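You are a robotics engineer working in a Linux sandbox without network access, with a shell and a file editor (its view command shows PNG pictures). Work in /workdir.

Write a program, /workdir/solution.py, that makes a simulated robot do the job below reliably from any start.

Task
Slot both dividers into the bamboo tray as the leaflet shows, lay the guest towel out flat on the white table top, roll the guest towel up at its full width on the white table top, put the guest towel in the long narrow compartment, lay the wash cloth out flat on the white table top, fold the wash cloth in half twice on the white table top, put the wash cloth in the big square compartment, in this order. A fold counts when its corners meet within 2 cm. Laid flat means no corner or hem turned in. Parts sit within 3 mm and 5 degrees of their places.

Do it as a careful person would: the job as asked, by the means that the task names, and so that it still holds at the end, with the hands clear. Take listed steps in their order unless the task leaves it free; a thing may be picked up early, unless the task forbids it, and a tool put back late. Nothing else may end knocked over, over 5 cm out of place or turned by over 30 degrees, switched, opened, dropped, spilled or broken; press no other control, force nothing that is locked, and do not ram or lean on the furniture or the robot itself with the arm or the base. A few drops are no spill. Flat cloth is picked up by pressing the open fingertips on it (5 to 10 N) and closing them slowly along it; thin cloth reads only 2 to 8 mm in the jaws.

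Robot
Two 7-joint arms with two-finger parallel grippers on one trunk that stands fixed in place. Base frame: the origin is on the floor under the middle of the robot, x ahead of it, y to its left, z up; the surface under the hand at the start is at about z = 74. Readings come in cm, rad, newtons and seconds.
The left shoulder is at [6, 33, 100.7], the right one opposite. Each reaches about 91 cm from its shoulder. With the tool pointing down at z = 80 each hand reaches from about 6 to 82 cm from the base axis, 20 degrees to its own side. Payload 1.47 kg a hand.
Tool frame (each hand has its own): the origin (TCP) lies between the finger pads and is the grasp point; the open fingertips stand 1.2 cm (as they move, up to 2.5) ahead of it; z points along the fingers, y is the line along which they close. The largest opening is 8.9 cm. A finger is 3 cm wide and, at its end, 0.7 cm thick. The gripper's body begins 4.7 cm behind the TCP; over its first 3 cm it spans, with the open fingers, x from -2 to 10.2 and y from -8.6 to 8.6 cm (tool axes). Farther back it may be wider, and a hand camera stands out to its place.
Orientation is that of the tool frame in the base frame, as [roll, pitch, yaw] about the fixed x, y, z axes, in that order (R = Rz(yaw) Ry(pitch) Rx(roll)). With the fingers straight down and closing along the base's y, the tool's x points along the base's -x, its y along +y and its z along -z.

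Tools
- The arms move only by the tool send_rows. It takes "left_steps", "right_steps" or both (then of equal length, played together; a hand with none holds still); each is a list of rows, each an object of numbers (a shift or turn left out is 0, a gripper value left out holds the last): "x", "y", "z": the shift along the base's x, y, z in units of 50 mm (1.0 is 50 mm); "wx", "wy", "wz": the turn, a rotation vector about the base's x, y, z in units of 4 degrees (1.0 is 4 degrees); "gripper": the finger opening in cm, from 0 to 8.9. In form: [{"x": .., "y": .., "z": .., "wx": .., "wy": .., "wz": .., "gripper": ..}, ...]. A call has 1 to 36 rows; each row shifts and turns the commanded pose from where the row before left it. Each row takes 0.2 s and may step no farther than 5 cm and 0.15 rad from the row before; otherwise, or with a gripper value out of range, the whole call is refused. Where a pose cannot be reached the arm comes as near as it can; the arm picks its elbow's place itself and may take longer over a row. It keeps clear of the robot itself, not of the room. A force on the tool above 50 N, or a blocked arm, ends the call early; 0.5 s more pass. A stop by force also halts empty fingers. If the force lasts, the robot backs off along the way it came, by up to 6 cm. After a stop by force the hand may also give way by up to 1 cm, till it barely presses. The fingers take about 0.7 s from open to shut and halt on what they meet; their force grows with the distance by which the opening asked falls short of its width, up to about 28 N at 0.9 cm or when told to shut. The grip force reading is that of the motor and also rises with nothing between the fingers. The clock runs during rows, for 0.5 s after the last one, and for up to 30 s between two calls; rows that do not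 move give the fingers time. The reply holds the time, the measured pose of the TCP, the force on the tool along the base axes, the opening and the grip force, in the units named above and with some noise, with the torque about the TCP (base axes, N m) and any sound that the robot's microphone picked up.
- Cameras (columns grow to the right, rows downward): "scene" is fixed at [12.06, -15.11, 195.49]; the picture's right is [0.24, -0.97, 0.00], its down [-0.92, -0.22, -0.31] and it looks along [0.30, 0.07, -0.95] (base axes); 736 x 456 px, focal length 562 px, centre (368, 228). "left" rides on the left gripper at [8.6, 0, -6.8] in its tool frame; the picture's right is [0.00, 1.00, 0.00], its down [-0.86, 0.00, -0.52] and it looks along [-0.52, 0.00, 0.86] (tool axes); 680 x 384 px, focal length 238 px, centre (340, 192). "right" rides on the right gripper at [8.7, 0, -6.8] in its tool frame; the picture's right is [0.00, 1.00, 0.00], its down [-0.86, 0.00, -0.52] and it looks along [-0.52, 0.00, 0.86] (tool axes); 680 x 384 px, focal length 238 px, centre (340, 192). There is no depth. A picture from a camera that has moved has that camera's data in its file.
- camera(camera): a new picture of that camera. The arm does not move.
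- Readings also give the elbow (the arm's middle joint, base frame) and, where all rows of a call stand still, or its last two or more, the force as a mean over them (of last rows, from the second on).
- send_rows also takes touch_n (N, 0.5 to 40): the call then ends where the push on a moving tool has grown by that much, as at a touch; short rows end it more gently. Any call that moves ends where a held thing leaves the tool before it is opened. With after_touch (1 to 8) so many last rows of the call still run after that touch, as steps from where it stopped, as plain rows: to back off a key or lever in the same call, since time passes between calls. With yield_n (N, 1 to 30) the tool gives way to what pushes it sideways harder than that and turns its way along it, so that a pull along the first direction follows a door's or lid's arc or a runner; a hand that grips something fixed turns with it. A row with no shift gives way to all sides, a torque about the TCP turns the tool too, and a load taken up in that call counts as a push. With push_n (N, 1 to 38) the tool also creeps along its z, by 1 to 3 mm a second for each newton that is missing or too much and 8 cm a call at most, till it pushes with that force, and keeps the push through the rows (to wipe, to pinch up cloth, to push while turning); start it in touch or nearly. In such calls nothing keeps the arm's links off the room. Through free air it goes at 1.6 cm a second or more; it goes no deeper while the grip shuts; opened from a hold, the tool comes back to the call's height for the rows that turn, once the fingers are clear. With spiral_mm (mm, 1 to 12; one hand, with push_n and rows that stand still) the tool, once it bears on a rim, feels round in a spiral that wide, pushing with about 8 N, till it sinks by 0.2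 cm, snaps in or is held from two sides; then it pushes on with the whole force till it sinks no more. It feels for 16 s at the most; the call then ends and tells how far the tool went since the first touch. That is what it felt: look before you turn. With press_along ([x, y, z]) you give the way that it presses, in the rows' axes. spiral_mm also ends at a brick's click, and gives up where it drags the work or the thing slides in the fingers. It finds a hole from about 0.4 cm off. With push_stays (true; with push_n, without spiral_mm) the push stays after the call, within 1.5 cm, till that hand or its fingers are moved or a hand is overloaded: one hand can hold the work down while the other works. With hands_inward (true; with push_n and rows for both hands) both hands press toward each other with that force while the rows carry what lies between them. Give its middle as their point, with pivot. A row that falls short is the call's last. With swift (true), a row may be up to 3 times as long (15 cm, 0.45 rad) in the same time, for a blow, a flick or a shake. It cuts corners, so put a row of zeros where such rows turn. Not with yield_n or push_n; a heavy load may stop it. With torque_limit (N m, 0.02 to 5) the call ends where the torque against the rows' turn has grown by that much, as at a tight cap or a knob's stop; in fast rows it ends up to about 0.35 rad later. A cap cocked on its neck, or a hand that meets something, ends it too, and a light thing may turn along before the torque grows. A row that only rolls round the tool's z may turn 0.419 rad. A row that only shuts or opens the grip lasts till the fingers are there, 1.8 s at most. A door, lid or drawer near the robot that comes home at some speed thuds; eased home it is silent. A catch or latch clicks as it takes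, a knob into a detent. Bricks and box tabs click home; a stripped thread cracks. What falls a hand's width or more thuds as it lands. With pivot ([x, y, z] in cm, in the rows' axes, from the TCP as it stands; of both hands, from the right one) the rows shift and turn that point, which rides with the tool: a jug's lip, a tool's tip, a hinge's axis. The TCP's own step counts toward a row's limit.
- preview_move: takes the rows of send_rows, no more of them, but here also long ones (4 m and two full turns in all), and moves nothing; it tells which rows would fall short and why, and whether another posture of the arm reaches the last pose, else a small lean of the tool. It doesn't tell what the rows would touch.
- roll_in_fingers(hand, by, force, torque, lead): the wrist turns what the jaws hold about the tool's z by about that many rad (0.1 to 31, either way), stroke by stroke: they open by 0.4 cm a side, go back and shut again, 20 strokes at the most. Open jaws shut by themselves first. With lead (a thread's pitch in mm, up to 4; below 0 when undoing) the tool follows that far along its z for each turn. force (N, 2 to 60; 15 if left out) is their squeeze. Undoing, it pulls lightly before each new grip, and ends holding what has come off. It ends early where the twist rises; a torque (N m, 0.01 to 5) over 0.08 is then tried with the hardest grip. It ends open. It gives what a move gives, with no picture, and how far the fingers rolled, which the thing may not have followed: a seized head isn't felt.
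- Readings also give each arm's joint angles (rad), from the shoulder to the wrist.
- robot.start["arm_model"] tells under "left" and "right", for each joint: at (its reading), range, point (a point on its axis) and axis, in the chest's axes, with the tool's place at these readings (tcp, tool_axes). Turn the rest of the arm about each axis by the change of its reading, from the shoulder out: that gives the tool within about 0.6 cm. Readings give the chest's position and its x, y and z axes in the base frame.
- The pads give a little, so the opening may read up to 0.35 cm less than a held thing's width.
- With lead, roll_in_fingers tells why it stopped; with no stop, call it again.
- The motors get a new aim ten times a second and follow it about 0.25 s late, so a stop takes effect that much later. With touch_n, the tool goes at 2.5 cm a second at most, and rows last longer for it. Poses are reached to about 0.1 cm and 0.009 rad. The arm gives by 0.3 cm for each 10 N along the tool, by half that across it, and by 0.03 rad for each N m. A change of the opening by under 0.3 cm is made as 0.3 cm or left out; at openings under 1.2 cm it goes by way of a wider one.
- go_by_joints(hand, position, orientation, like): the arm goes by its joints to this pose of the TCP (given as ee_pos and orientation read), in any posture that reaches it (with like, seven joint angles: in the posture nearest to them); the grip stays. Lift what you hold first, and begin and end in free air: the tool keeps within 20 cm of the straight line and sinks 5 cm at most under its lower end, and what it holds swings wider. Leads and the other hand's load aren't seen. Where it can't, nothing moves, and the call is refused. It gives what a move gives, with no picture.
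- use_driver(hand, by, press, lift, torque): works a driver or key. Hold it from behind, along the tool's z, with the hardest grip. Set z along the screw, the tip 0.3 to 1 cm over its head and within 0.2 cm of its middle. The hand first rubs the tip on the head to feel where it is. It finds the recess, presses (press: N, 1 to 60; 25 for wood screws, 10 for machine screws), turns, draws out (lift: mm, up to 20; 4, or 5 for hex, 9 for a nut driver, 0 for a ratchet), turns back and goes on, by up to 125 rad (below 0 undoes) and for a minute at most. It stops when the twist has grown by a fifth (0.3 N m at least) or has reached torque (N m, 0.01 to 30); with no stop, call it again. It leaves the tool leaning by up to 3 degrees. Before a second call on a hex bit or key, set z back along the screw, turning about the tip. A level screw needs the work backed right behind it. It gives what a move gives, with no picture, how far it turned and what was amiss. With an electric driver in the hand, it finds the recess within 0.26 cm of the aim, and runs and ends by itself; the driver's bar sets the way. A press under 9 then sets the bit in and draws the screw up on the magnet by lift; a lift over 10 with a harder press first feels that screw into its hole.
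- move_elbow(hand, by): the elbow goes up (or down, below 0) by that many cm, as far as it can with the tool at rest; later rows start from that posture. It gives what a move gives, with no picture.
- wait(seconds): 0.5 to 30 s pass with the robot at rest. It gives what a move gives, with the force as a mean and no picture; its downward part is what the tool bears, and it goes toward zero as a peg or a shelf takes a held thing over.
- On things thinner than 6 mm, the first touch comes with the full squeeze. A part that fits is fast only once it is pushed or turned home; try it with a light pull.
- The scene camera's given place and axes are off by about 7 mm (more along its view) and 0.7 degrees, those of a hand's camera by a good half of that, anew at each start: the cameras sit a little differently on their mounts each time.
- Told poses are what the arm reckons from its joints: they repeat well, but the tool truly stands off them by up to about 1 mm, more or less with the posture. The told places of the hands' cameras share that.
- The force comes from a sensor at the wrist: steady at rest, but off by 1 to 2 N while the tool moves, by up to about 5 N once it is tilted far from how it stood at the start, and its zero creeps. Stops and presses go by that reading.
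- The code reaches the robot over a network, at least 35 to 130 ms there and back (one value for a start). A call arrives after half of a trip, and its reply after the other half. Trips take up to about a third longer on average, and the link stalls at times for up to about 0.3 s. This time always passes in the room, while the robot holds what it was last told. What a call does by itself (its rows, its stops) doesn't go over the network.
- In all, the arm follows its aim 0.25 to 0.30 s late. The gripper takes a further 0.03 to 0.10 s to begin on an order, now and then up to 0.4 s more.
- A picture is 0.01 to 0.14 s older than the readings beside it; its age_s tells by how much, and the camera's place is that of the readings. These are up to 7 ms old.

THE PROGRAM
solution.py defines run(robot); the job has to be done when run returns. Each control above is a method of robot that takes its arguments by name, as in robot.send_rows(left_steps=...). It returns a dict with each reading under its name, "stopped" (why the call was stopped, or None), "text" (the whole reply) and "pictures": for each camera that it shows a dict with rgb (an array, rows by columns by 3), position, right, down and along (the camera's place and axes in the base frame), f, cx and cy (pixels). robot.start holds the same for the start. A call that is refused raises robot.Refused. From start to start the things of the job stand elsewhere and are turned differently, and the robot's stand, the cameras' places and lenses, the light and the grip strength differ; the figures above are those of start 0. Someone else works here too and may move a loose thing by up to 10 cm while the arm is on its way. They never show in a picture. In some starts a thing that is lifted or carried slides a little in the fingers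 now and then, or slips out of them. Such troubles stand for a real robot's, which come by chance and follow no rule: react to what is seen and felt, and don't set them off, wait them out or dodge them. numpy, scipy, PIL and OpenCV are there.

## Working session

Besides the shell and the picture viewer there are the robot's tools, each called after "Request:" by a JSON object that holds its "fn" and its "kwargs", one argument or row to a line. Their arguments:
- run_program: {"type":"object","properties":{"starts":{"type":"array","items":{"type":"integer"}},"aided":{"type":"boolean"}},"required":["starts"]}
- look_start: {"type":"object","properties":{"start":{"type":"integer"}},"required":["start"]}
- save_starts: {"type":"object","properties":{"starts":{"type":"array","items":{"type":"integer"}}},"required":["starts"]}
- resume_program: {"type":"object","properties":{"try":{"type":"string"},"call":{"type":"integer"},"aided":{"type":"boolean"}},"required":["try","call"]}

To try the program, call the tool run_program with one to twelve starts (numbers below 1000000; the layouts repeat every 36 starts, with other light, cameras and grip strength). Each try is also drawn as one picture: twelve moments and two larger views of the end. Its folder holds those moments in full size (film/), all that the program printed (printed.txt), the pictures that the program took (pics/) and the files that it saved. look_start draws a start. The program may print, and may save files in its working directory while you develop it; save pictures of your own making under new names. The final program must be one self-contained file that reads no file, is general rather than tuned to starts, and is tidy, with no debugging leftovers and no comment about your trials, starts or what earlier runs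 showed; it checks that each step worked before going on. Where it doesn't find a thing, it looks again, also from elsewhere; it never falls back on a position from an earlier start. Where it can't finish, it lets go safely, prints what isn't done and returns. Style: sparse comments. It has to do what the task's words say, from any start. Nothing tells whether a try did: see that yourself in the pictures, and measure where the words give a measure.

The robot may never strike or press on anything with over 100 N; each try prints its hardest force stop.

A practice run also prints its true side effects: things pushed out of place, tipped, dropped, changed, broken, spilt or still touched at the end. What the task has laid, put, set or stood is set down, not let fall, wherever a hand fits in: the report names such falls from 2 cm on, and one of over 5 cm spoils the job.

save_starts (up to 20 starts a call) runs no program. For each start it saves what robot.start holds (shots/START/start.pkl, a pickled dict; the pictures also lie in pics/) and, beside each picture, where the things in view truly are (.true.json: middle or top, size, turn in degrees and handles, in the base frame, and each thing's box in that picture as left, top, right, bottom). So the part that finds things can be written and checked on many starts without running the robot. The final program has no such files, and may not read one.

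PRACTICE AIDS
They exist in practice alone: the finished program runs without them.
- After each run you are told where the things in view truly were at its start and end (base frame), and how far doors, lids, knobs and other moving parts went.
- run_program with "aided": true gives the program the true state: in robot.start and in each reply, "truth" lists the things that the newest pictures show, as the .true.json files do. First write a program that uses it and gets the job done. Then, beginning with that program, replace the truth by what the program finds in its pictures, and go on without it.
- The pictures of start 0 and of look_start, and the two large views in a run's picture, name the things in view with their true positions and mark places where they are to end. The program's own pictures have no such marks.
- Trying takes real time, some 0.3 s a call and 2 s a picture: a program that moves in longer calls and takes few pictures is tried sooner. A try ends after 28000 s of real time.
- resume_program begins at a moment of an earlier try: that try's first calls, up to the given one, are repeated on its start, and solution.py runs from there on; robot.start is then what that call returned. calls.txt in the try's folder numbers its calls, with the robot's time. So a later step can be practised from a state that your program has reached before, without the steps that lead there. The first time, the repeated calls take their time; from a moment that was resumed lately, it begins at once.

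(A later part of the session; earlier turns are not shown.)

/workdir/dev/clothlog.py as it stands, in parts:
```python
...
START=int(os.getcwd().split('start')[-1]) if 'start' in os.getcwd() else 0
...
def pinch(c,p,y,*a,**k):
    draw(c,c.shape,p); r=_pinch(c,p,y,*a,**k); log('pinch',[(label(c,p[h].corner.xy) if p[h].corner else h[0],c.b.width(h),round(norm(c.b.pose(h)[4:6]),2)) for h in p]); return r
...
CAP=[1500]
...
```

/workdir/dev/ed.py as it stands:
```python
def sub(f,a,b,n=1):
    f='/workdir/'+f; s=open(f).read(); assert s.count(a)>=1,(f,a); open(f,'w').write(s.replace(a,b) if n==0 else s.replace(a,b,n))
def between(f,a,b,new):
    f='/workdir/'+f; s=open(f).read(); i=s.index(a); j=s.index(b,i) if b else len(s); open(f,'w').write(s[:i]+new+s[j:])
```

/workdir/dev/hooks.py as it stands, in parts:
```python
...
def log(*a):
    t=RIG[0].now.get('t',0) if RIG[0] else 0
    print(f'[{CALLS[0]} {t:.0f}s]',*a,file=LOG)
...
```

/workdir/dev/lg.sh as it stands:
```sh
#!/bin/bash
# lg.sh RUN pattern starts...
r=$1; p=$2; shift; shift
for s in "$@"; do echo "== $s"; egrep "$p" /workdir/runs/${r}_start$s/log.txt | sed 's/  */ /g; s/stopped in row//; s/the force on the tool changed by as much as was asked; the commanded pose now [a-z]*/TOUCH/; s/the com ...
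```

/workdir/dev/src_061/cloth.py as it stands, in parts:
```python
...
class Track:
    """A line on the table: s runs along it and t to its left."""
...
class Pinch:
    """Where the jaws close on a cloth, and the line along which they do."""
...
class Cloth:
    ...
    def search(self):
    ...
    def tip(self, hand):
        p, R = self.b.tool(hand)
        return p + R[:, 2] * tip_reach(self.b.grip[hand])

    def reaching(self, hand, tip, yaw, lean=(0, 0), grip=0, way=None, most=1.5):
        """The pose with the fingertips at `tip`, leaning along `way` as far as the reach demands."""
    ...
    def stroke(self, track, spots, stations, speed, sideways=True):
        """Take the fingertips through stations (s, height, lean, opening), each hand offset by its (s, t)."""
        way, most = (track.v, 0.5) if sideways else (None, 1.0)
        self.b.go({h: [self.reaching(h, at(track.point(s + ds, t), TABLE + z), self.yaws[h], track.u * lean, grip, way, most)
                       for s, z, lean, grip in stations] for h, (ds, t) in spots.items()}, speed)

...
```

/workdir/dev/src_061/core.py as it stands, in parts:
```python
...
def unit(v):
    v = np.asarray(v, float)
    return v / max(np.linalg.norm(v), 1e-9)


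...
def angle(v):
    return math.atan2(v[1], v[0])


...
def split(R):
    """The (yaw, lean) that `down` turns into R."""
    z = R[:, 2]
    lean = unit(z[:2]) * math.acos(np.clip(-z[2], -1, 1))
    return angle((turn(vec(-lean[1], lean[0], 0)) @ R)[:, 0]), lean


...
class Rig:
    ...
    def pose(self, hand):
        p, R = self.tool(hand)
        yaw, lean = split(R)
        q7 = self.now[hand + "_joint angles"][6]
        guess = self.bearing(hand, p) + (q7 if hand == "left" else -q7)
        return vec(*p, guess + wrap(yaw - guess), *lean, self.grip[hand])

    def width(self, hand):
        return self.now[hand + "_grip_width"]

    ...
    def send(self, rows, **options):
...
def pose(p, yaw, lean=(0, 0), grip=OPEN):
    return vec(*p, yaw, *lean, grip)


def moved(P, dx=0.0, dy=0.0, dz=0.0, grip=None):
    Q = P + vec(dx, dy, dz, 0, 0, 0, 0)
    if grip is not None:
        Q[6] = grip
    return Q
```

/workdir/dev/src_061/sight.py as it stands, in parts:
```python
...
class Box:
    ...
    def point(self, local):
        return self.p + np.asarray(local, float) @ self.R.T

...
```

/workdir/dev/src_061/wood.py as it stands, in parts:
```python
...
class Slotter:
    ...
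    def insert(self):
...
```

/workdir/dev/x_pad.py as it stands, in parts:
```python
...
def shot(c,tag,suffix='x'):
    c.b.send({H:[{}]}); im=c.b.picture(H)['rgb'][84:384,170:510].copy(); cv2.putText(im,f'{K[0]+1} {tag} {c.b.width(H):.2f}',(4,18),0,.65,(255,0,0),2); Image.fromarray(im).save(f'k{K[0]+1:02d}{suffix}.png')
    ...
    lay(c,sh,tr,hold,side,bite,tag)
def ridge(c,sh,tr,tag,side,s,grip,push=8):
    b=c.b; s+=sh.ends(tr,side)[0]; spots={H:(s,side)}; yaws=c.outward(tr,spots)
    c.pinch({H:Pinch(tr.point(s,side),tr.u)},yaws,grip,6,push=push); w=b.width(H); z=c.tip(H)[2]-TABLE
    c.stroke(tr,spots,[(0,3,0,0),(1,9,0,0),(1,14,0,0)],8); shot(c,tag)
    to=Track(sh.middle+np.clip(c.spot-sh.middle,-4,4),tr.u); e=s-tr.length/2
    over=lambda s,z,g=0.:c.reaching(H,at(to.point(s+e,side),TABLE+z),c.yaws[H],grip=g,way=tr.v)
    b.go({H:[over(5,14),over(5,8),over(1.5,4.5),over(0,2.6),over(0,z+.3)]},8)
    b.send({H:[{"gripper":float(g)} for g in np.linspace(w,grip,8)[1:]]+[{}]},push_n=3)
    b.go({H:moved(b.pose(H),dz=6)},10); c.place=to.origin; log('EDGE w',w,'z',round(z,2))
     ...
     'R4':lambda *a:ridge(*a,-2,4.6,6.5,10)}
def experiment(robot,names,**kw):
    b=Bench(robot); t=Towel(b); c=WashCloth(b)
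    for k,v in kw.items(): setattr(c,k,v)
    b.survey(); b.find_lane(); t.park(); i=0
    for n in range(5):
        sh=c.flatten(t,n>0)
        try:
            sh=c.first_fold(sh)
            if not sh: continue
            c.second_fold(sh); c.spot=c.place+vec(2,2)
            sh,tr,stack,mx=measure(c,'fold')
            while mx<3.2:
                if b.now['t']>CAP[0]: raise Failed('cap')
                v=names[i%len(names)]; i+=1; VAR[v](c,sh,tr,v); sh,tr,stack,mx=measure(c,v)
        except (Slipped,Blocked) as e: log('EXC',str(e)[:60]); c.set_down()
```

Request:
{"fn": "run_program", "kwargs": {
  "starts": [0,1,2,3,4,5,6,8,10,11,12,14],
  "aided": true
}}

```text
start 0: the program ran to its end; ended at 564 s after 226 calls; force stops 1, the hardest at 50 N; side effects: none; picture: runs/062_start0/film.png
truly, at the start (base frame, cm): bamboo tray middle [51.0, -46.8, 76.2], turned 173.0 degrees; long divider middle [62.0, -7.1, 76.9], turned -108.0 degrees; short divider middle [57.7, -5.6, 76.9], turned -108.0 degrees; guest towel middle [42.9, 31.3, 76.1], its own corners [[31.7, 27.8, 74.5], [45.3, 20.8, 76.9], [54.7, 21.0, 74.8], [34.2, 34.5, 78.6]], 29% lying open; white table top top [64.0, -5.0, 74.0], turned -90.0 degrees; long narrow compartment top [61.0, -47.9, 74.6], turned 173.0 degrees; wash cloth middle [69.7, 21.9, 76.0], its own corners [[74.3, 9.0, 74.3], [72.3, 23.0, 74.3], [72.8, 32.5, 74.3], [59.4, 19.0, 74.8]], 32% lying open; big square compartment top [46.8, -39.7, 74.6], turned 173.0 degrees; divider rack middle [59.8, -7.1, 74.9], turned -108.0 degrees; leaflet middle [84.8, -44.9, 87.3], turned -91.0 degrees
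truly, at the end (base frame, cm): bamboo tray middle [51.0, -46.8, 76.2], turned 173.0 degrees; long divider middle [62.0, -7.1, 76.9], turned -108.0 degrees; short divider middle [57.7, -5.6, 76.9], turned -108.0 degrees; guest towel middle [78.7, 55.9, 75.6], its own corners [[69.0, 45.0, 74.6], [80.5, 45.4, 77.3], [91.4, 47.5, 74.6], [70.7, 57.4, 79.3]], 33% lying open; white table top top [64.0, -5.0, 74.0], turned -90.0 degrees; long narrow compartment top [61.0, -47.9, 74.6], turned 173.0 degrees; wash cloth middle [45.6, 25.1, 74.6], its own corners [[51.5, 39.1, 74.7], [50.9, 38.5, 77.0], [52.0, 11.2, 75.2], [52.5, 12.1, 74.8]], 52% lying open; big square compartment top [46.8, -39.7, 74.6], turned 173.0 degrees; divider rack middle [59.8, -7.1, 74.9], turned -108.0 degrees

start 1: the program ran to its end; ended at 593 s after 248 calls; force stops 0; side effects: none; picture: runs/062_start1/film.png
truly, at the start (base frame, cm): bamboo tray middle [58.3, -48.7, 76.2], turned -2.0 degrees; long divider middle [71.5, -9.7, 76.9], turned -68.0 degrees; short divider middle [67.3, -11.4, 76.9], turned -68.0 degrees; guest towel middle [52.1, 16.9, 76.2], its own corners [[41.8, 11.4, 74.4], [54.3, 6.8, 77.1], [65.0, 8.3, 74.9], [43.2, 19.4, 78.3]], 28% lying open; white table top top [74.0, -15.0, 74.0], turned -90.0 degrees; long narrow compartment top [48.3, -48.4, 74.6], turned -2.0 degrees; wash cloth middle [84.6, 14.7, 75.9], its own corners [[87.4, 1.5, 74.3], [87.5, 15.5, 74.2], [90.4, 24.0, 74.3], [73.0, 12.7, 74.8]], 33% lying open; big square compartment top [63.2, -55.4, 74.6], turned -2.0 degrees; divider rack middle [69.9, -11.1, 74.9], turned -68.0 degrees
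truly, at the end (base frame, cm): bamboo tray middle [58.3, -48.7, 76.2], turned -2.0 degrees; long divider middle [71.5, -9.7, 76.9], turned -68.0 degrees; short divider middle [67.3, -11.4, 76.9], turned -68.0 degrees; guest towel middle [78.8, 47.5, 75.9], its own corners [[75.0, 34.1, 74.6], [85.6, 40.6, 77.5], [92.9, 43.2, 74.9], [68.6, 47.3, 77.4]], 32% lying open; white table top top [74.0, -15.0, 74.0], turned -90.0 degrees; long narrow compartment top [48.3, -48.4, 74.6], turned -2.0 degrees; wash cloth middle [52.4, 14.9, 75.2], its own corners [[58.9, 8.6, 75.4], [58.9, 8.4, 76.0], [59.5, 9.9, 76.3], [59.3, 9.2, 74.3]], 28% lying open; big square compartment top [63.2, -55.4, 74.6], turned -2.0 degrees; divider rack middle [69.9, -11.1, 74.9], turned -68.0 degrees

start 2: the program ran to its end; ended at 576 s after 232 calls; force stops 0; side effects: none; picture: runs/062_start2/film.png
truly, at the start (base frame, cm): bamboo tray middle [51.9, -58.6, 76.2], turned -5.0 degrees; long divider middle [60.6, -15.0, 76.9], turned -101.0 degrees; short divider middle [56.1, -14.1, 76.9], turned -101.0 degrees; guest towel middle [41.2, 18.2, 76.2], its own corners [[29.7, 14.0, 74.4], [41.5, 8.5, 77.5], [54.5, 8.5, 74.4], [33.2, 21.2, 78.9]], 28% lying open; white table top top [64.0, -15.0, 74.0], turned -90.0 degrees; long narrow compartment top [41.8, -57.8, 74.6], turned -5.0 degrees; wash cloth middle [73.5, 16.7, 76.0], its own corners [[84.4, 8.9, 74.3], [74.9, 19.2, 74.2], [70.6, 27.7, 74.3], [66.9, 7.1, 74.8]], 34% lying open; big square compartment top [56.4, -65.5, 74.6], turned -5.0 degrees; divider rack middle [58.4, -15.3, 74.9], turned -101.0 degrees
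truly, at the end (base frame, cm): bamboo tray middle [51.9, -58.6, 76.2], turned -5.0 degrees; long divider middle [60.6, -15.0, 76.9], turned -101.0 degrees; short divider middle [56.1, -14.1, 76.9], turned -101.0 degrees; guest towel middle [79.2, 48.6, 75.6], its own corners [[69.2, 34.7, 74.5], [80.9, 38.6, 77.7], [93.1, 43.5, 74.8], [71.4, 49.3, 77.7]], 35% lying open; white table top top [64.0, -15.0, 74.0], turned -90.0 degrees; long narrow compartment top [41.8, -57.8, 74.6], turned -5.0 degrees; wash cloth middle [45.7, 10.9, 75.2], its own corners [[51.6, 5.8, 76.5], [52.2, 4.3, 74.4], [51.8, 3.8, 74.9], [51.9, 4.0, 75.5]], 27% lying open; big square compartment top [56.4, -65.5, 74.6], turned -5.0 degrees; divider rack middle [58.4, -15.3, 74.9], turned -101.0 degrees

start 3: the program ran to its end; ended at 589 s after 222 calls; force stops 0; side effects: none; picture: runs/062_start3/film.png
truly, at the start (base frame, cm): bamboo tray middle [53.1, -46.8, 76.2], turned 176.0 degrees; long divider middle [77.8, -7.2, 76.9], turned -72.0 degrees; short divider middle [73.5, -8.6, 76.9], turned -72.0 degrees; guest towel middle [47.3, 29.7, 76.2], its own corners [[36.3, 25.3, 74.4], [46.4, 20.2, 76.1], [60.4, 20.1, 74.4], [39.2, 32.9, 78.7]], 28% lying open; white table top top [69.0, -5.0, 74.0], turned -90.0 degrees; long narrow compartment top [63.1, -47.5, 74.6], turned 176.0 degrees; wash cloth middle [80.4, 25.1, 75.9], its own corners [[88.5, 14.1, 74.3], [82.2, 26.8, 74.3], [80.7, 36.1, 74.3], [70.0, 19.3, 74.9]], 34% lying open; big square compartment top [48.5, -40.0, 74.6], turned 176.0 degrees; divider rack middle [76.1, -8.5, 74.9], turned -72.0 degrees; leaflet middle [90.3, -47.1, 87.3], turned -94.0 degrees
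truly, at the end (base frame, cm): bamboo tray middle [53.1, -46.8, 76.2], turned 176.0 degrees; long divider middle [77.8, -7.2, 76.9], turned -72.0 degrees; short divider middle [73.5, -8.6, 76.9], turned -72.0 degrees; guest towel middle [80.4, 56.1, 75.7], its own corners [[73.4, 42.7, 74.5], [81.6, 46.1, 76.3], [95.2, 51.7, 74.5], [72.1, 57.1, 77.9]], 34% lying open; white table top top [69.0, -5.0, 74.0], turned -90.0 degrees; long narrow compartment top [63.1, -47.5, 74.6], turned 176.0 degrees; wash cloth middle [45.8, 26.0, 75.0], its own corners [[51.6, 10.9, 75.1], [51.0, 27.4, 74.6], [39.2, 43.4, 74.3], [40.5, 24.5, 74.3]], 45% lying open; big square compartment top [48.5, -40.0, 74.6], turned 176.0 degrees; divider rack middle [76.1, -8.5, 74.9], turned -72.0 degrees

start 4: the program ran to its end; ended at 565 s after 237 calls; force stops 0; side effects: none; picture: runs/062_start4/film.png
truly, at the start (base frame, cm): bamboo tray middle [54.8, -59.0, 76.2], turned -75.0 degrees; long divider middle [67.0, -10.5, 76.9], turned -80.0 degrees; short divider middle [62.4, -11.3, 76.9], turned -80.0 degrees; guest towel middle [48.7, 22.0, 76.2], its own corners [[37.5, 18.1, 74.5], [51.7, 12.2, 76.8], [61.2, 11.9, 74.4], [40.8, 24.8, 78.7]], 28% lying open; white table top top [69.0, -15.0, 74.0], turned -90.0 degrees; long narrow compartment top [52.2, -49.3, 74.6], turned -75.0 degrees; wash cloth middle [76.2, 11.2, 76.0], its own corners [[81.3, -0.6, 74.3], [78.8, 12.7, 74.2], [79.7, 21.6, 74.3], [65.2, 7.1, 74.8]], 32% lying open; big square compartment top [49.9, -65.6, 74.6], turned -75.0 degrees; divider rack middle [65.0, -11.6, 74.9], turned -80.0 degrees
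truly, at the end (base frame, cm): bamboo tray middle [54.8, -59.0, 76.2], turned -75.0 degrees; long divider middle [67.0, -10.5, 76.9], turned -80.0 degrees; short divider middle [62.4, -11.3, 76.9], turned -80.0 degrees; guest towel middle [78.5, 47.6, 75.9], its own corners [[70.3, 38.4, 74.5], [85.3, 38.2, 76.6], [93.2, 44.3, 74.4], [70.4, 48.1, 78.4]], 29% lying open; white table top top [69.0, -15.0, 74.0], turned -90.0 degrees; long narrow compartment top [52.2, -49.3, 74.6], turned -75.0 degrees; wash cloth middle [48.0, 17.7, 75.3], its own corners [[52.5, 9.5, 76.0], [52.6, 10.4, 75.2], [54.1, 11.3, 74.3], [54.9, 11.7, 75.8]], 28% lying open; big square compartment top [49.9, -65.6, 74.6], turned -75.0 degrees; divider rack middle [65.0, -11.6, 74.9], turned -80.0 degrees

start 5: the program ran to its end; ended at 583 s after 239 calls; force stops 0; side effects: none; picture: runs/062_start5/film.png
truly, at the start (base frame, cm): bamboo tray middle [44.3, -43.4, 76.2], turned 87.0 degrees; long divider middle [60.7, -8.3, 76.9], turned -98.0 degrees; short divider middle [56.2, -7.7, 76.9], turned -98.0 degrees; guest towel middle [36.6, 28.4, 76.2], its own corners [[25.5, 24.4, 74.4], [39.5, 18.8, 77.1], [49.3, 18.1, 74.4], [27.7, 30.9, 78.6]], 29% lying open; white table top top [59.0, -10.0, 74.0], turned -90.0 degrees; long narrow compartment top [43.9, -53.4, 74.6], turned 87.0 degrees; wash cloth middle [65.3, 15.6, 76.1], its own corners [[75.6, 7.0, 74.3], [67.3, 18.0, 74.2], [64.4, 26.2, 74.3], [56.7, 7.7, 74.7]], 33% lying open; big square compartment top [51.0, -38.6, 74.6], turned 87.0 degrees; divider rack middle [58.6, -8.8, 74.9], turned -98.0 degrees
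truly, at the end (base frame, cm): bamboo tray middle [44.3, -43.4, 76.2], turned 87.0 degrees; long divider middle [60.7, -8.3, 76.9], turned -98.0 degrees; short divider middle [56.2, -7.7, 76.9], turned -98.0 degrees; guest towel middle [73.2, 51.8, 75.8], its own corners [[69.8, 37.9, 74.6], [79.4, 44.7, 77.4], [88.5, 49.5, 74.5], [65.1, 49.4, 80.1]], 32% lying open; white table top top [59.0, -10.0, 74.0], turned -90.0 degrees; long narrow compartment top [43.9, -53.4, 74.6], turned 87.0 degrees; wash cloth middle [49.7, 23.0, 74.3], its own corners [[36.2, 37.1, 74.9], [35.6, 10.1, 74.3], [62.7, 8.8, 74.3], [63.6, 36.5, 74.3]], 100% lying open; big square compartment top [51.0, -38.6, 74.6], turned 87.0 degrees; divider rack middle [58.6, -8.8, 74.9], turned -98.0 degrees

start 6: the program ran to its end; ended at 592 s after 236 calls; force stops 0; side effects: none; picture: runs/062_start6/film.png
truly, at the start (base frame, cm): bamboo tray middle [54.4, -48.4, 76.2], turned -177.0 degrees; long divider middle [69.9, -9.3, 76.9], turned -68.0 degrees; short divider middle [65.7, -11.0, 76.9], turned -68.0 degrees; guest towel middle [48.0, 25.9, 76.1], its own corners [[36.7, 22.2, 74.5], [51.0, 15.9, 76.8], [60.6, 15.5, 74.4], [40.0, 29.5, 78.9]], 29% lying open; white table top top [69.0, -10.0, 74.0], turned -90.0 degrees; long narrow compartment top [64.5, -47.9, 74.6], turned -177.0 degrees; wash cloth middle [76.4, 23.8, 76.1], its own corners [[85.7, 14.3, 74.3], [77.8, 25.9, 74.3], [75.2, 34.1, 74.7], [69.6, 17.1, 74.8]], 29% lying open; big square compartment top [49.0, -42.2, 74.6], turned -177.0 degrees; divider rack middle [68.3, -10.8, 74.9], turned -68.0 degrees
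truly, at the end (base frame, cm): bamboo tray middle [54.4, -48.4, 76.2], turned -177.0 degrees; long divider middle [69.9, -9.3, 76.9], turned -68.0 degrees; short divider middle [65.7, -11.0, 76.9], turned -68.0 degrees; guest towel middle [78.6, 49.5, 75.8], its own corners [[74.2, 36.1, 74.5], [84.5, 41.5, 77.6], [89.9, 42.5, 74.6], [70.1, 49.5, 79.0]], 30% lying open; white table top top [69.0, -10.0, 74.0], turned -90.0 degrees; long narrow compartment top [64.5, -47.9, 74.6], turned -177.0 degrees; wash cloth middle [46.0, 20.3, 74.6], its own corners [[51.4, 33.5, 75.6], [52.5, 34.2, 74.4], [53.2, 6.8, 74.3], [52.4, 6.7, 75.9]], 53% lying open; big square compartment top [49.0, -42.2, 74.6], turned -177.0 degrees; divider rack middle [68.3, -10.8, 74.9], turned -68.0 degrees

start 8: the program ran to its end; ended at 582 s after 249 calls; force stops 0; side effects: none; picture: runs/062_start8/film.png
truly, at the start (base frame, cm): bamboo tray middle [48.1, -42.7, 76.2], turned 4.0 degrees; long divider middle [59.6, -4.1, 76.9], turned -115.0 degrees; short divider middle [55.5, -2.2, 76.9], turned -115.0 degrees; guest towel middle [43.3, 34.0, 76.2], its own corners [[32.6, 29.6, 74.4], [43.9, 24.2, 77.2], [56.5, 24.6, 74.5], [33.8, 36.2, 78.4]], 29% lying open; white table top top [64.0, -5.0, 74.0], turned -90.0 degrees; long narrow compartment top [38.1, -43.4, 74.6], turned 4.0 degrees; wash cloth middle [71.0, 23.5, 76.0], its own corners [[76.8, 11.8, 74.3], [73.5, 25.0, 74.3], [74.0, 34.0, 74.7], [60.3, 17.8, 74.8]], 33% lying open; big square compartment top [53.6, -48.8, 74.6], turned 4.0 degrees; divider rack middle [57.4, -3.9, 74.9], turned -115.0 degrees
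truly, at the end (base frame, cm): bamboo tray middle [48.1, -42.7, 76.2], turned 4.0 degrees; long divider middle [59.6, -4.1, 76.9], turned -115.0 degrees; short divider middle [55.5, -2.2, 76.9], turned -115.0 degrees; guest towel middle [77.7, 54.7, 75.7], its own corners [[62.8, 43.6, 74.6], [82.3, 46.5, 77.2], [92.6, 50.5, 74.6], [68.8, 54.2, 78.6]], 39% lying open; white table top top [64.0, -5.0, 74.0], turned -90.0 degrees; long narrow compartment top [38.1, -43.4, 74.6], turned 4.0 degrees; wash cloth middle [47.6, 21.5, 75.2], its own corners [[56.2, 18.6, 74.3], [55.2, 16.5, 74.7], [54.9, 16.3, 75.3], [55.8, 18.6, 75.9]], 27% lying open; big square compartment top [53.6, -48.8, 74.6], turned 4.0 degrees; divider rack middle [57.4, -3.9, 74.9], turned -115.0 degrees

start 10: the program ran to its end; ended at 593 s after 237 calls; force stops 0; side effects: none; picture: runs/062_start10/film.png
truly, at the start (base frame, cm): bamboo tray middle [53.6, -49.6, 76.2], turned -93.0 degrees; long divider middle [66.8, -11.7, 76.9], turned -85.0 degrees; short divider middle [62.2, -12.1, 76.9], turned -85.0 degrees; guest towel middle [42.9, 33.5, 76.1], its own corners [[31.4, 30.6, 74.5], [44.6, 26.2, 75.4], [53.5, 22.3, 74.8], [37.1, 38.6, 75.9]], 28% lying open; white table top top [64.0, -5.0, 74.0], turned -90.0 degrees; long narrow compartment top [54.1, -39.6, 74.6], turned -93.0 degrees; wash cloth middle [72.5, 20.6, 76.2], its own corners [[79.4, 9.0, 74.3], [74.7, 22.7, 74.2], [73.3, 30.8, 74.9], [65.2, 15.7, 74.7]], 29% lying open; big square compartment top [46.8, -54.3, 74.6], turned -93.0 degrees; divider rack middle [64.8, -12.7, 74.9], turned -85.0 degrees
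truly, at the end (base frame, cm): bamboo tray middle [53.6, -49.6, 76.2], turned -93.0 degrees; long divider middle [66.8, -11.7, 76.9], turned -85.0 degrees; short divider middle [62.2, -12.1, 76.9], turned -85.0 degrees; guest towel middle [78.0, 53.7, 75.8], its own corners [[67.5, 42.9, 74.6], [82.2, 45.8, 75.2], [90.3, 45.7, 74.7], [70.0, 58.1, 76.0]], 33% lying open; white table top top [64.0, -5.0, 74.0], turned -90.0 degrees; long narrow compartment top [54.1, -39.6, 74.6], turned -93.0 degrees; wash cloth middle [49.5, 20.2, 74.3], its own corners [[62.6, 33.9, 74.5], [36.0, 33.7, 74.3], [35.9, 6.9, 74.3], [63.0, 6.5, 74.3]], 99% lying open; big square compartment top [46.8, -54.3, 74.6], turned -93.0 degrees; divider rack middle [64.8, -12.7, 74.9], turned -85.0 degrees

start 11: the program ran to its end; ended at 573 s after 230 calls; force stops 0; side effects: none; picture: runs/062_start11/film.png
truly, at the start (base frame, cm): bamboo tray middle [61.2, -52.5, 76.2], turned 94.0 degrees; long divider middle [70.1, -10.4, 76.9], turned -79.0 degrees; short divider middle [65.6, -11.3, 76.9], turned -79.0 degrees; guest towel middle [51.5, 28.1, 76.1], its own corners [[41.0, 23.6, 74.5], [53.7, 18.3, 77.5], [64.3, 19.2, 74.8], [43.7, 32.6, 76.6]], 28% lying open; white table top top [74.0, -5.0, 74.0], turned -90.0 degrees; long narrow compartment top [61.9, -62.6, 74.6], turned 94.0 degrees; wash cloth middle [82.6, 22.9, 76.0], its own corners [[89.6, 11.5, 74.3], [85.2, 24.9, 74.2], [84.2, 33.2, 74.7], [72.6, 18.7, 74.8]], 30% lying open; big square compartment top [67.4, -47.1, 74.6], turned 94.0 degrees; divider rack middle [68.2, -11.6, 74.9], turned -79.0 degrees
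truly, at the end (base frame, cm): bamboo tray middle [61.2, -52.5, 76.2], turned 94.0 degrees; long divider middle [70.1, -10.5, 76.9], turned -79.0 degrees; short divider middle [65.6, -11.3, 76.9], turned -79.0 degrees; guest towel middle [78.9, 53.7, 75.9], its own corners [[73.0, 41.5, 74.6], [83.9, 44.5, 77.4], [91.9, 47.6, 74.7], [69.3, 55.5, 76.2]], 30% lying open; white table top top [74.0, -5.0, 74.0], turned -90.0 degrees; long narrow compartment top [61.9, -62.6, 74.6], turned 94.0 degrees; wash cloth middle [51.0, 21.8, 74.6], its own corners [[55.9, 36.4, 74.8], [55.7, 35.5, 76.4], [58.5, 8.5, 75.1], [58.6, 9.0, 74.6]], 52% lying open; big square compartment top [67.4, -47.1, 74.6], turned 94.0 degrees; divider rack middle [68.2, -11.6, 74.9], turned -79.0 degrees

start 12: the program ran to its end; ended at 573 s after 239 calls; force stops 0; side effects: none; picture: runs/062_start12/film.png
truly, at the start (base frame, cm): bamboo tray middle [50.0, -46.8, 76.2], turned 5.0 degrees; long divider middle [61.3, -9.8, 76.9], turned -74.0 degrees; short divider middle [56.9, -11.1, 76.9], turned -74.0 degrees; guest towel middle [43.6, 32.7, 76.2], its own corners [[32.5, 28.4, 74.4], [44.0, 22.9, 77.3], [57.7, 23.8, 74.4], [35.3, 35.2, 79.1]], 28% lying open; white table top top [64.0, -5.0, 74.0], turned -90.0 degrees; long narrow compartment top [40.0, -47.6, 74.6], turned 5.0 degrees; wash cloth middle [72.4, 24.6, 76.1], its own corners [[81.7, 14.8, 74.3], [74.0, 26.9, 74.3], [71.8, 35.1, 74.8], [65.6, 18.2, 74.8]], 30% lying open; big square compartment top [55.5, -52.9, 74.6], turned 5.0 degrees; divider rack middle [59.5, -11.1, 74.9], turned -74.0 degrees
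truly, at the end (base frame, cm): bamboo tray middle [50.0, -46.8, 76.2], turned 5.0 degrees; long divider middle [61.3, -9.8, 76.9], turned -74.0 degrees; short divider middle [56.9, -11.1, 76.9], turned -74.0 degrees; guest towel middle [79.7, 53.1, 75.6], its own corners [[66.2, 43.3, 74.6], [77.0, 42.3, 75.8], [94.9, 47.1, 74.6], [72.2, 56.1, 78.4]], 35% lying open; white table top top [64.0, -5.0, 74.0], turned -90.0 degrees; long narrow compartment top [40.0, -47.6, 74.6], turned 5.0 degrees; wash cloth middle [47.8, 18.2, 75.2], its own corners [[51.3, 12.7, 74.3], [48.7, 10.1, 75.5], [47.4, 8.5, 75.2], [47.7, 7.8, 74.3]], 29% lying open; big square compartment top [55.5, -52.9, 74.6], turned 5.0 degrees

start 14: the program ran to its end; ended at 580 s after 248 calls; force stops 0; side effects: none; picture: runs/062_start14/film.png
truly, at the start (base frame, cm): bamboo tray middle [46.4, -46.8, 76.2], turned -172.0 degrees; long divider middle [66.9, -12.0, 76.9], turned -91.0 degrees; short divider middle [62.3, -11.9, 76.9], turned -91.0 degrees; guest towel middle [36.8, 25.7, 76.2], its own corners [[25.5, 22.2, 74.5], [38.1, 15.3, 77.4], [49.0, 15.5, 74.7], [27.8, 28.0, 78.1]], 29% lying open; white table top top [59.0, -10.0, 74.0], turned -90.0 degrees; long narrow compartment top [56.4, -45.4, 74.6], turned -172.0 degrees; wash cloth middle [68.9, 21.9, 76.0], its own corners [[77.9, 12.2, 74.3], [71.0, 23.8, 74.3], [68.9, 32.3, 74.9], [62.0, 15.9, 74.7]], 31% lying open; big square compartment top [40.5, -41.1, 74.6], turned -172.0 degrees; divider rack middle [64.8, -12.7, 74.9], turned -91.0 degrees; leaflet middle [78.7, -50.9, 87.3], turned -92.0 degrees
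truly, at the end (base frame, cm): bamboo tray middle [46.4, -46.8, 76.2], turned -172.0 degrees; long divider middle [66.9, -12.0, 76.9], turned -91.0 degrees; short divider middle [62.3, -11.9, 76.9], turned -91.0 degrees; guest towel middle [74.1, 52.0, 75.6], its own corners [[63.8, 41.1, 74.6], [74.1, 42.2, 77.2], [84.4, 41.7, 74.8], [65.4, 53.5, 77.1]], 34% lying open; white table top top [59.0, -10.0, 74.0], turned -90.0 degrees; long narrow compartment top [56.4, -45.4, 74.6], turned -172.0 degrees; wash cloth middle [47.4, 13.0, 75.2], its own corners [[51.5, 4.9, 74.4], [50.1, 5.8, 76.5], [49.2, 4.4, 75.5], [50.8, 4.1, 74.8]], 28% lying open; big square compartment top [40.5, -41.1, 74.6], turned -172.0 degrees; divider rack middle [64.8, -12.7, 74.9], turned -91.0 degrees
```

```bash
cd /workdir; cat > dev/padsum.py <<'EOF'
import sys,glob,re,numpy as np
rows={}
for d in sorted(glob.glob(f'runs/{sys.argv[1]}_start*')):
    prev=None; w=None
    for l in open(d+'/log.txt'):
        m=re.search(r'EDGE w ([\d.]+)',l)
        if m: w=m[1]
        m=re.search(r'\] M (\d+) (\S+) max ([\d.]+) s \[(.*?)\] t \[(.*?)\] z \[(.*?)\] (\S+)',l)
        if m:
            cur=(float(m[3]),)+tuple(np.array(m[k].split(),float) for k in (4,5,6))
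            if m[2]!='fold' and prev: rows.setdefault(m[2],[]).append((d.split('start')[1],m[1],w,prev,cur,m[7]))
            prev=cur
f=lambda a:' '.join('%4.1f'%x for x in a)
for k,v in rows.items():
    print('==',k)
    for s,n,w,p,c,sz in v:
        ds=c[1]-p[1]; dt=c[2]-p[2]
        print(f'{s:>3}/{n:<2} w{w:<4} {p[0]}->{c[0]} | s {f(p[1])} ds {f(ds-ds[1:].mean())} | dt {f(dt-dt[1:].mean())} | z3 {c[3][3]}')
EOF
python3 dev/padsum.py 062; for s in 0 1 2 3 4 5 6 8 10 11 12 14; do W=100 dev/lg.sh 062 'FOLD1|TIDY|STOP|EXC' $s | sed 's/^\[[0-9]* //' | sed -E 's/TIDY (True|False) \[[^]]*\]/T\1/' | cut -c1-75; done
```

```text
== G13
  0/2  w1.32 1.5->2.6 | s  1.2  0.2  0.0  1.5 ds  0.8 -0.6 -0.0  0.7 | dt -0.0  0.1  0.3 -0.4 | z3 2.1
  1/3  w1.47 2.7->3.0 | s  1.3 -0.2  0.1  2.5 ds -0.5 -0.1 -0.0  0.2 | dt  0.2 -0.0  0.1 -0.0 | z3 2.9
 10/2  w0.86 2.0->7.7 | s  2.1  1.5  0.1  1.0 ds  4.7 -0.4  0.0  0.3 | dt -3.7  0.0 -0.1  0.1 | z3 1.7
== G17
  0/3  w1.0  2.6->3.5 | s  2.2 -0.2  0.2  2.4 ds  0.5  0.1 -0.3  0.2 | dt -1.2  0.3 -0.1 -0.3 | z3 2.4
  1/2  w0.99 2.2->2.7 | s  0.7  0.1  0.0  2.2 ds  0.6 -0.3  0.1  0.3 | dt  0.0 -0.1  0.3 -0.3 | z3 2.8
  1/4  w1.23 3.0->3.7 | s  0.9 -0.2  0.2  2.8 ds -0.4 -0.3 -0.1  0.4 | dt  0.1  0.1  0.0 -0.1 | z3 2.9
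 11/2  w0.89 2.4->2.1 | s  1.1  0.9 -0.3  1.9 ds  0.4 -0.1  0.2 -0.1 | dt -0.1  0.2 -0.1 -0.0 | z3 2.0
== G15c
 11/3  w0.89 2.1->9.3 | s  1.3  0.6 -0.3  1.6 ds  5.8  0.5 -0.3 -0.2 | dt -4.0 -0.3  0.4 -0.0 | z3 1.9
  3/2  w1.48 1.6->7.4 | s  1.2  0.1 -0.2  1.2 ds  5.0 -0.6  0.1  0.4 | dt -3.0  0.0 -0.2  0.1 | z3 2.3
== E33
 12/2  w1.04 1.8->1.9 | s  0.9  0.4  0.3  2.0 ds  0.7 -0.1 -0.0  0.2 | dt  0.0 -0.1  0.0  0.1 | z3 3.1
 12/4  w1.28 2.1->2.3 | s  0.9 -0.3 -0.1  1.8 ds  0.5 -0.0 -0.1  0.1 | dt  0.9 -0.3  0.1  0.2 | z3 3.0
 12/6  w1.09 2.6->2.9 | s  0.8 -0.3  0.8  2.3 ds  1.4  0.2 -0.6  0.3 | dt -1.4 -0.7  0.1  0.6 | z3 2.5
  4/3  w0.87 1.8->2.7 | s  1.3  0.8  0.5  2.0 ds -0.3 -0.2  0.1  0.1 | dt  0.1  0.5  0.2 -0.7 | z3 1.6
  4/5  w1.67 3.0->3.3 | s  1.2  0.3  0.0  2.1 ds  0.4  0.3 -0.3  0.0 | dt -0.8  0.2 -0.1 -0.2 | z3 1.8
  5/3  w1.47 2.5->2.9 | s  1.9  0.2  0.0  2.4 ds  0.0 -0.4  0.0  0.3 | dt -0.3  0.0  0.1 -0.2 | z3 2.8
== R5
 12/3  w2.21 1.9->2.1 | s  1.2 -0.1 -0.1  1.8 ds -0.2 -0.1  0.1  0.1 | dt -0.2  0.1  0.2 -0.3 | z3 2.2
 12/5  w2.16 2.3->2.6 | s  1.7  0.0  0.1  2.2 ds -1.1 -0.5  0.5 -0.1 | dt  1.0  0.6 -0.3 -0.3 | z3 3.4
 12/7  w1.89 2.9->5.9 | s  2.3 -0.0  0.3  2.7 ds  3.6  0.0  0.3 -0.3 | dt  0.3 -0.1  0.1  0.1 | z3 1.5
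 14/2  w2.33 1.0->1.7 | s  1.2  0.8  0.3  1.1 ds  1.0  0.3  0.3 -0.7 | dt  0.1  0.2  0.2 -0.4 | z3 2.6
 14/4  w2.04 2.0->2.0 | s  1.8  0.0  0.1  0.8 ds -0.9 -0.5 -0.2  0.7 | dt  0.3 -0.1 -0.1  0.2 | z3 2.3
 14/6  w2.35 2.1->2.3 | s  1.4 -0.1  0.1  1.9 ds -1.0 -0.3  0.2  0.0 | dt  0.2  0.1  0.1 -0.1 | z3 2.5
 14/8  w2.21 2.1->2.3 | s  1.5 -0.0  0.1  2.0 ds -1.6 -0.4  0.6 -0.3 | dt  0.1 -0.2 -0.0  0.3 | z3 3.4
 14/10 w2.04 2.3->2.4 | s  1.7 -0.1 -0.3  1.4 ds -0.7  0.1 -0.1 -0.1 | dt -0.6 -0.1  0.2 -0.1 | z3 2.5
  6/2  w2.16 1.8->6.1 | s  0.8 -0.4  0.9  1.4 ds  4.9  0.2  0.2 -0.3 | dt -0.4 -0.0  0.1 -0.0 | z3 2.2
  8/3  w1.87 2.8->2.2 | s  0.2 -0.1  0.2  2.3 ds  1.6  0.3 -0.0 -0.2 | dt -0.5 -0.0 -0.1  0.2 | z3 2.3
  8/5  w2.0  2.3->2.3 | s  2.1  0.1  0.1  2.0 ds -0.7 -0.1  0.1  0.0 | dt  0.1  0.1  0.1 -0.3 | z3 1.9
  8/7  w2.08 2.2->2.4 | s  1.2 -0.1 -0.1  1.8 ds  0.4 -0.1  0.0  0.1 | dt -0.4 -0.0  0.2 -0.1 | z3 1.7
  8/9  w2.13 2.5->2.6 | s  1.3 -0.2 -0.2  1.7 ds  0.3 -0.1 -0.0  0.1 | dt -0.2 -0.1  0.0  0.0 | z3 1.7
  8/11 w2.03 2.7->2.7 | s  1.5 -0.4 -0.4  1.6 ds -0.3 -0.0 -0.0  0.1 | dt -0.0 -0.0 -0.0  0.1 | z3 1.9
== E30b
 14/3  w1.85 1.7->2.0 | s  1.8  0.7  0.2  0.0 ds -0.0 -0.7 -0.1  0.8 | dt -0.7 -0.1 -0.0  0.2 | z3 2.2
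 14/5  w1.56 2.0->2.1 | s  1.2 -0.2  0.2  1.8 ds  0.2  0.1 -0.1  0.1 | dt -0.3 -0.3  0.1  0.1 | z3 3.0
 14/7  w1.44 2.3->2.1 | s  0.6 -0.2  0.5  2.1 ds  1.0  0.3 -0.3 -0.0 | dt -0.2 -0.1  0.3 -0.1 | z3 2.7
 14/9  w1.44 2.3->2.3 | s  0.6  0.3  1.4  2.4 ds  2.1  0.6 -0.7  0.0 | dt  0.1 -0.1 -0.0  0.2 | z3 2.6
  4/4  w1.6  2.7->3.0 | s  0.7  0.3  0.3  1.8 ds  0.5 -0.0 -0.3  0.3 | dt -0.4 -0.4  0.3  0.1 | z3 2.1
  5/2  w1.23 1.8->2.5 | s  1.7  1.2  0.4  2.2 ds  0.6 -0.6  0.0  0.6 | dt  0.4  0.1  0.4 -0.4 | z3 2.8
  5/4  w1.32 2.9->4.1 | s  1.9 -0.2  0.0  2.7 ds  2.2  0.2  0.0 -0.3 | dt  0.4 -0.3  0.0  0.3 | z3 4.1
== G13b
  2/2  w1.32 1.7->5.2 | s  0.7  0.6  0.0  1.7 ds  4.1 -0.4  0.2  0.3 | dt -2.0 -0.1  0.0  0.0 | z3 2.3
== R4
  8/2  w1.95 1.8->2.8 | s  1.2  0.5  0.3  2.0 ds -0.9 -0.5  0.0  0.4 | dt  0.2  0.2  0.2 -0.5 | z3 2.0
  8/4  w1.85 2.2->2.3 | s  1.8  0.2  0.2  2.1 ds  0.4  0.0  0.0 -0.0 | dt -0.3 -0.2  0.0  0.1 | z3 2.0
  8/6  w1.69 2.3->2.2 | s  1.2 -0.2  0.0  1.8 ds  0.0  0.1 -0.1  0.0 | dt -0.0 -0.0 -0.0  0.1 | z3 2.0
  8/8  w1.64 2.4->2.5 | s  1.6 -0.2 -0.1  1.9 ds -0.2  0.1 -0.0 -0.1 | dt  0.0  0.0  0.0 -0.1 | z3 1.9
  8/10 w1.87 2.6->2.7 | s  1.6 -0.3 -0.2  1.8 ds  0.1  0.1 -0.0 -0.0 | dt  0.1  0.1  0.1 -0.2 | z3 1.8
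  8/12 w1.79 2.7->2.6 | s  1.5 -0.1 -0.1  2.0 ds  0.2  0.2  0.1 -0.2 | dt -0.1 -0.1  0.0  0.0 | z3 1.9
== 0
231s] FOLD1 True 13.8x28.3 gap1.1 [0.3 -1.6] [-0.3 -0.9]
266s] TTrue max 1.5 s[1.2 0.2 0. 1.5] t[0. 0.3 0.7 0.6]
511s] STOP {'push_n': 6}  5 (left hand): the force on the tool passed its l
511s] EXC wash cloth
== 1
237s] FOLD1 True 13.9x28.2 gap0.8 [0.7 -0.6] [-0.5 -0.6]
271s] TFalse max 2.2 s[0.7 0.1 0. 2.2] t[0. 0.5 0.2 0.3]
556s] FOLD1 True 13.7x28.2 gap0.7 [0. -1.3] [-1.1 -0.5]
590s] TTrue max 1.6 s[0.8 0.2 0. 1.5] t[0.2 0.7 0.7 0.]
== 2
312s] FOLD1 True 13.7x28.1 gap0.5 [0.2 -0.8] [0. 0.]
346s] TTrue max 1.7 s[0.7 0.6 0. 1.7] t[0.1 0. 0.4 0.1]
539s] FOLD1 True 13.8x27.8 gap0.5 [0.3 -0.9] [-0.4 -0.5]
573s] TTrue max 2.0 s[0.5 0. 0.2 2.] t[0. 0.4 0.3 0.6]
== 3
492s] FOLD1 True 13.8x28.4 gap0.7 [0.2 -1.3] [-0.2 -1.2]
525s] TTrue max 1.6 s[1.4 0.3 0. 1.4] t[0. 0.2 0.7 1.2]
== 4
262s] FOLD1 True 13.4x28.1 gap1.2 [-7.3 -1.5] [-4.4 -0.4]
294s] TFalse max 6.0 s[1. 0. 0.6 5.7] t[0. 0.7 4.4 1.2]
454s] FOLD1 True 13.6x28.2 gap0.8 [-0.4 -1.1] [-0.6 -0.4]
486s] TFalse max 1.8 s[0.8 0.3 0. 1.5] t[1.1 1.2 1. 0.]
== 5
291s] FOLD1 True 13.9x28.2 gap1.1 [0.9 -1.5] [-0.4 -0.4]
324s] TFalse max 1.8 s[1.3 0.8 0. 1.8] t[0. 0.2 0.5 0.5]
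== 6
270s] FOLD1 True 13.7x28.4 gap1.1 [0.4 -1.8] [-1. -1.1]
304s] TTrue max 1.8 s[1.2 0. 1.3 1.8] t[0.3 1.3 0. 1.2]
== 8
235s] FOLD1 True 13.8x28.1 gap0.8 [0.4 -1.1] [-0.6 -0.8]
270s] TTrue max 1.8 s[0.9 0.2 0. 1.8] t[0.1 0.6 0.5 0.]
== 10
232s] FOLD1 True 13.9x28.0 gap0.8 [-0.1 -0.4] [-0.1 -0.7]
266s] TTrue max 2.0 s[1.9 1.3 0. 0.9] t[0. 0. 0.4 0.3]
== 11
279s] FOLD1 True 13.8x27.8 gap0.5 [-0.7 -0.2] [0. -0.2]
311s] TTrue max 2.4 s[1.3 1.1 0. 2.2] t[0.3 0.3 1.1 0.]
== 12
346s] FOLD1 True 13.8x28.2 gap0.6 [0.3 -0.6] [-0.4 -0.5]
379s] TTrue max 1.8 s[0.6 0.1 0. 1.8] t[0. 0.3 0.3 0.6]
505s] STOP {} out of reach (([50.03, 24.28, 91.67]), ([-0.6, -1.5, -0.8]))
506s] STOP {} out of reach (([50.09, 24.37, 90.83]), ([-0.1, -1.4, -0.7]))
== 14
307s] FOLD1 True 13.7x28.2 gap0.7 [0.3 -1.1] [-0.3 -0.4]
341s] TTrue max 1.0 s[1. 0.5 0. 0.8] t[0. 0.1 0.1 0.4]
```

```bash
cd /workdir; cat dev/vs.py; python3 dev/vs.py 4 1400 062_start10/k02x.png 062_start11/k03x.png 062_start3/k02x.png 062_start2/k02x.png 062_start6/k02x.png 062_start12/k07x.png 062_start11/k02x.png 062_start12/k02x.png 062_start14/k02x.png 062_start14/k03x.png 062_start8/k02x.png 062_start5/k02x.png
```

```text
import sys,glob; sys.path.insert(0,'/workdir/dev')
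from dv import *
# vs.py cols width pattern...
fs=[f for p in sys.argv[3:] for f in sorted(glob.glob('/workdir/runs/'+p))]
ims=[]
for f in fs:
    im=np.array(Image.open(f).convert('RGB')); cv2.putText(im,f.split('start')[-1].split('/')[0],(3,im.shape[0]-5),0,.7,(255,0,255),2); ims.append(im)
grid(ims,int(sys.argv[1]),int(sys.argv[2])); print(len(ims))
12
```

View /workdir/dev/a.png

```text
read_image /workdir/dev/a.png failed: ret.returncode=1, ret.stderr=b'convert: the picture is 5600x3705 pixels; each side may be at most 4096\n'
```

```bash
cd /workdir; python3 dev/vs.py 4 340 062_start10/k02x.png 062_start11/k03x.png 062_start3/k02x.png 062_start2/k02x.png 062_start6/k02x.png 062_start12/k07x.png 062_start11/k02x.png 062_start12/k02x.png 062_start14/k02x.png 062_start14/k03x.png 062_start8/k02x.png 062_start5/k02x.png
```

```text
12
```

View /workdir/dev/a.png

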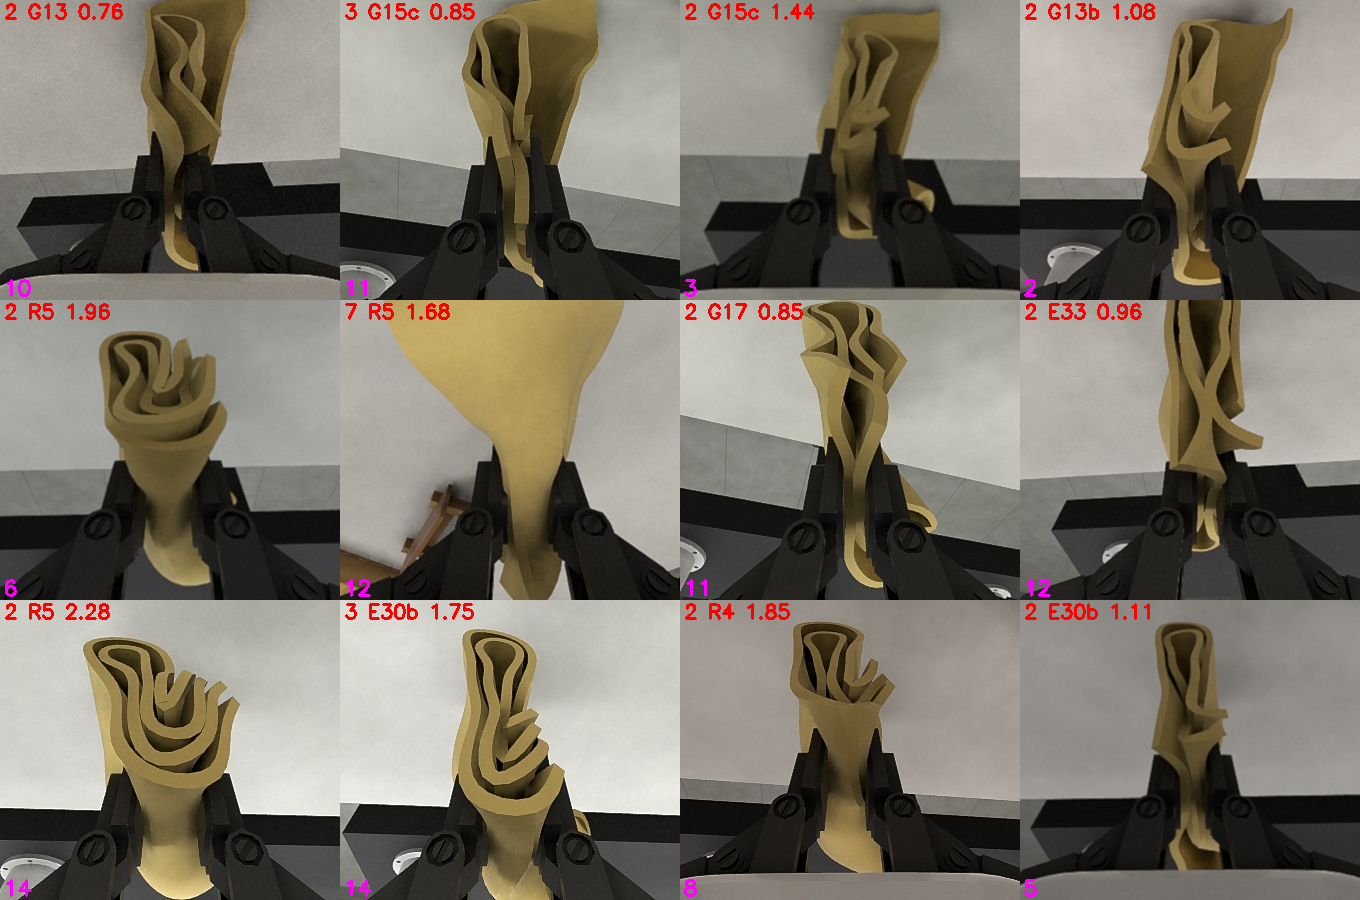

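```bash
cd /workdir; python3 - <<'EOF'
import sys; sys.path.insert(0,'dev')
from ed import *
between('dev/x_pad.py',"def ridge(","def experiment(",'''def ridge(c,sh,tr,tag,way,off,grip,path,push=8,spread=0.0,side=0.0):
    b=c.b; u=unit(tr.u*way[0]+tr.v*way[1]); mid=tr.point(tr.length/2); line=Track(mid,u); spots={H:(off,side)}
    yaws={H:b.yaw(H,mid,angle(line.v),math.pi)}
    c.pinch({H:Pinch(line.point(off,side),u)},yaws,grip,6,push=push); w=b.width(H); z=c.tip(H)[2]-TABLE
    c.stroke(line,spots,[(0,3,0,0),(0,9,0,0),(0,14,0,0)],8); shot(c,tag)
    to=Track(mid+np.clip(c.spot-mid,-4,4),u)
    over=lambda s,z,g=0.:c.reaching(H,at(to.point(s+off,side),TABLE+z),c.yaws[H],grip=g,way=line.v)
    b.go({H:[over(path[0][0],14)]+[over(s,h if h else z+.3) for s,h in path]},8)
    d=u*spread/35
    b.send({H:[{"gripper":float(g),"x":float(d[0]),"y":float(d[1])} for g in np.linspace(w,grip,8)[1:]]+[{}]},push_n=3)
    b.go({H:moved(b.pose(H),dz=6)},10); c.place=to.origin; log('EDGE w',w,'z',round(z,2))
VAR={'U0':lambda *a:ridge(*a,(1,0),0,8.5,[(-2.5,5.5),(0,0)]),
     'U1':lambda *a:ridge(*a,(1,0),1.3,8.0,[(-4.5,7),(-1,2.8),(0,0)]),
     'U2':lambda *a:ridge(*a,(1,0),-1.5,8.0,[(2,7),(-1,3.5),(1,0)],spread=-1),
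     'U3':lambda *a:ridge(*a,(1,0),-2.3,6.5,[(2,7.5),(0,3),(1.5,0)],10,spread=-1.5,side=-1.5),
     'V0':lambda *a:ridge(*a,(0,1),0,8.5,[(-3,5.5),(0,0)],side=1.5),
     'D0':lambda *a:ridge(*a,(1,1),0,8.5,[(-5,8),(-1,2.8),(0,0)])}
''')
sub('dev/x_pad.py',"while mx<3.2","while mx<4")
EOF
cat > solution.py <<'EOF'
import sys; sys.path[:0]=['/workdir/dev']
from clothlog import START,CAP,log,Failed
CAP[0]=560
V={0:['U0'],1:['U1'],2:['U2'],15:['U3'],4:['V0'],5:['D0'],6:['U0'],8:['U1'],10:['U2'],11:['U3'],12:['V0'],14:['U1']}
def run(robot):
    import x_pad
    try: x_pad.experiment(robot,V[START],SKEW=1.2)
    except Failed as e: log('FAILED',e)
EOF
grep -n "def between" -A8 dev/ed.py; python3 -c "
import sys; sys.path[:0]=['dev']; import x_pad"; rm -f log.txt
```

```text
3:def between(f,a,b,new):
4-    f='/workdir/'+f; s=open(f).read(); i=s.index(a); j=s.index(b,i) if b else len(s); open(f,'w').write(s[:i]+new+s[j:])
```

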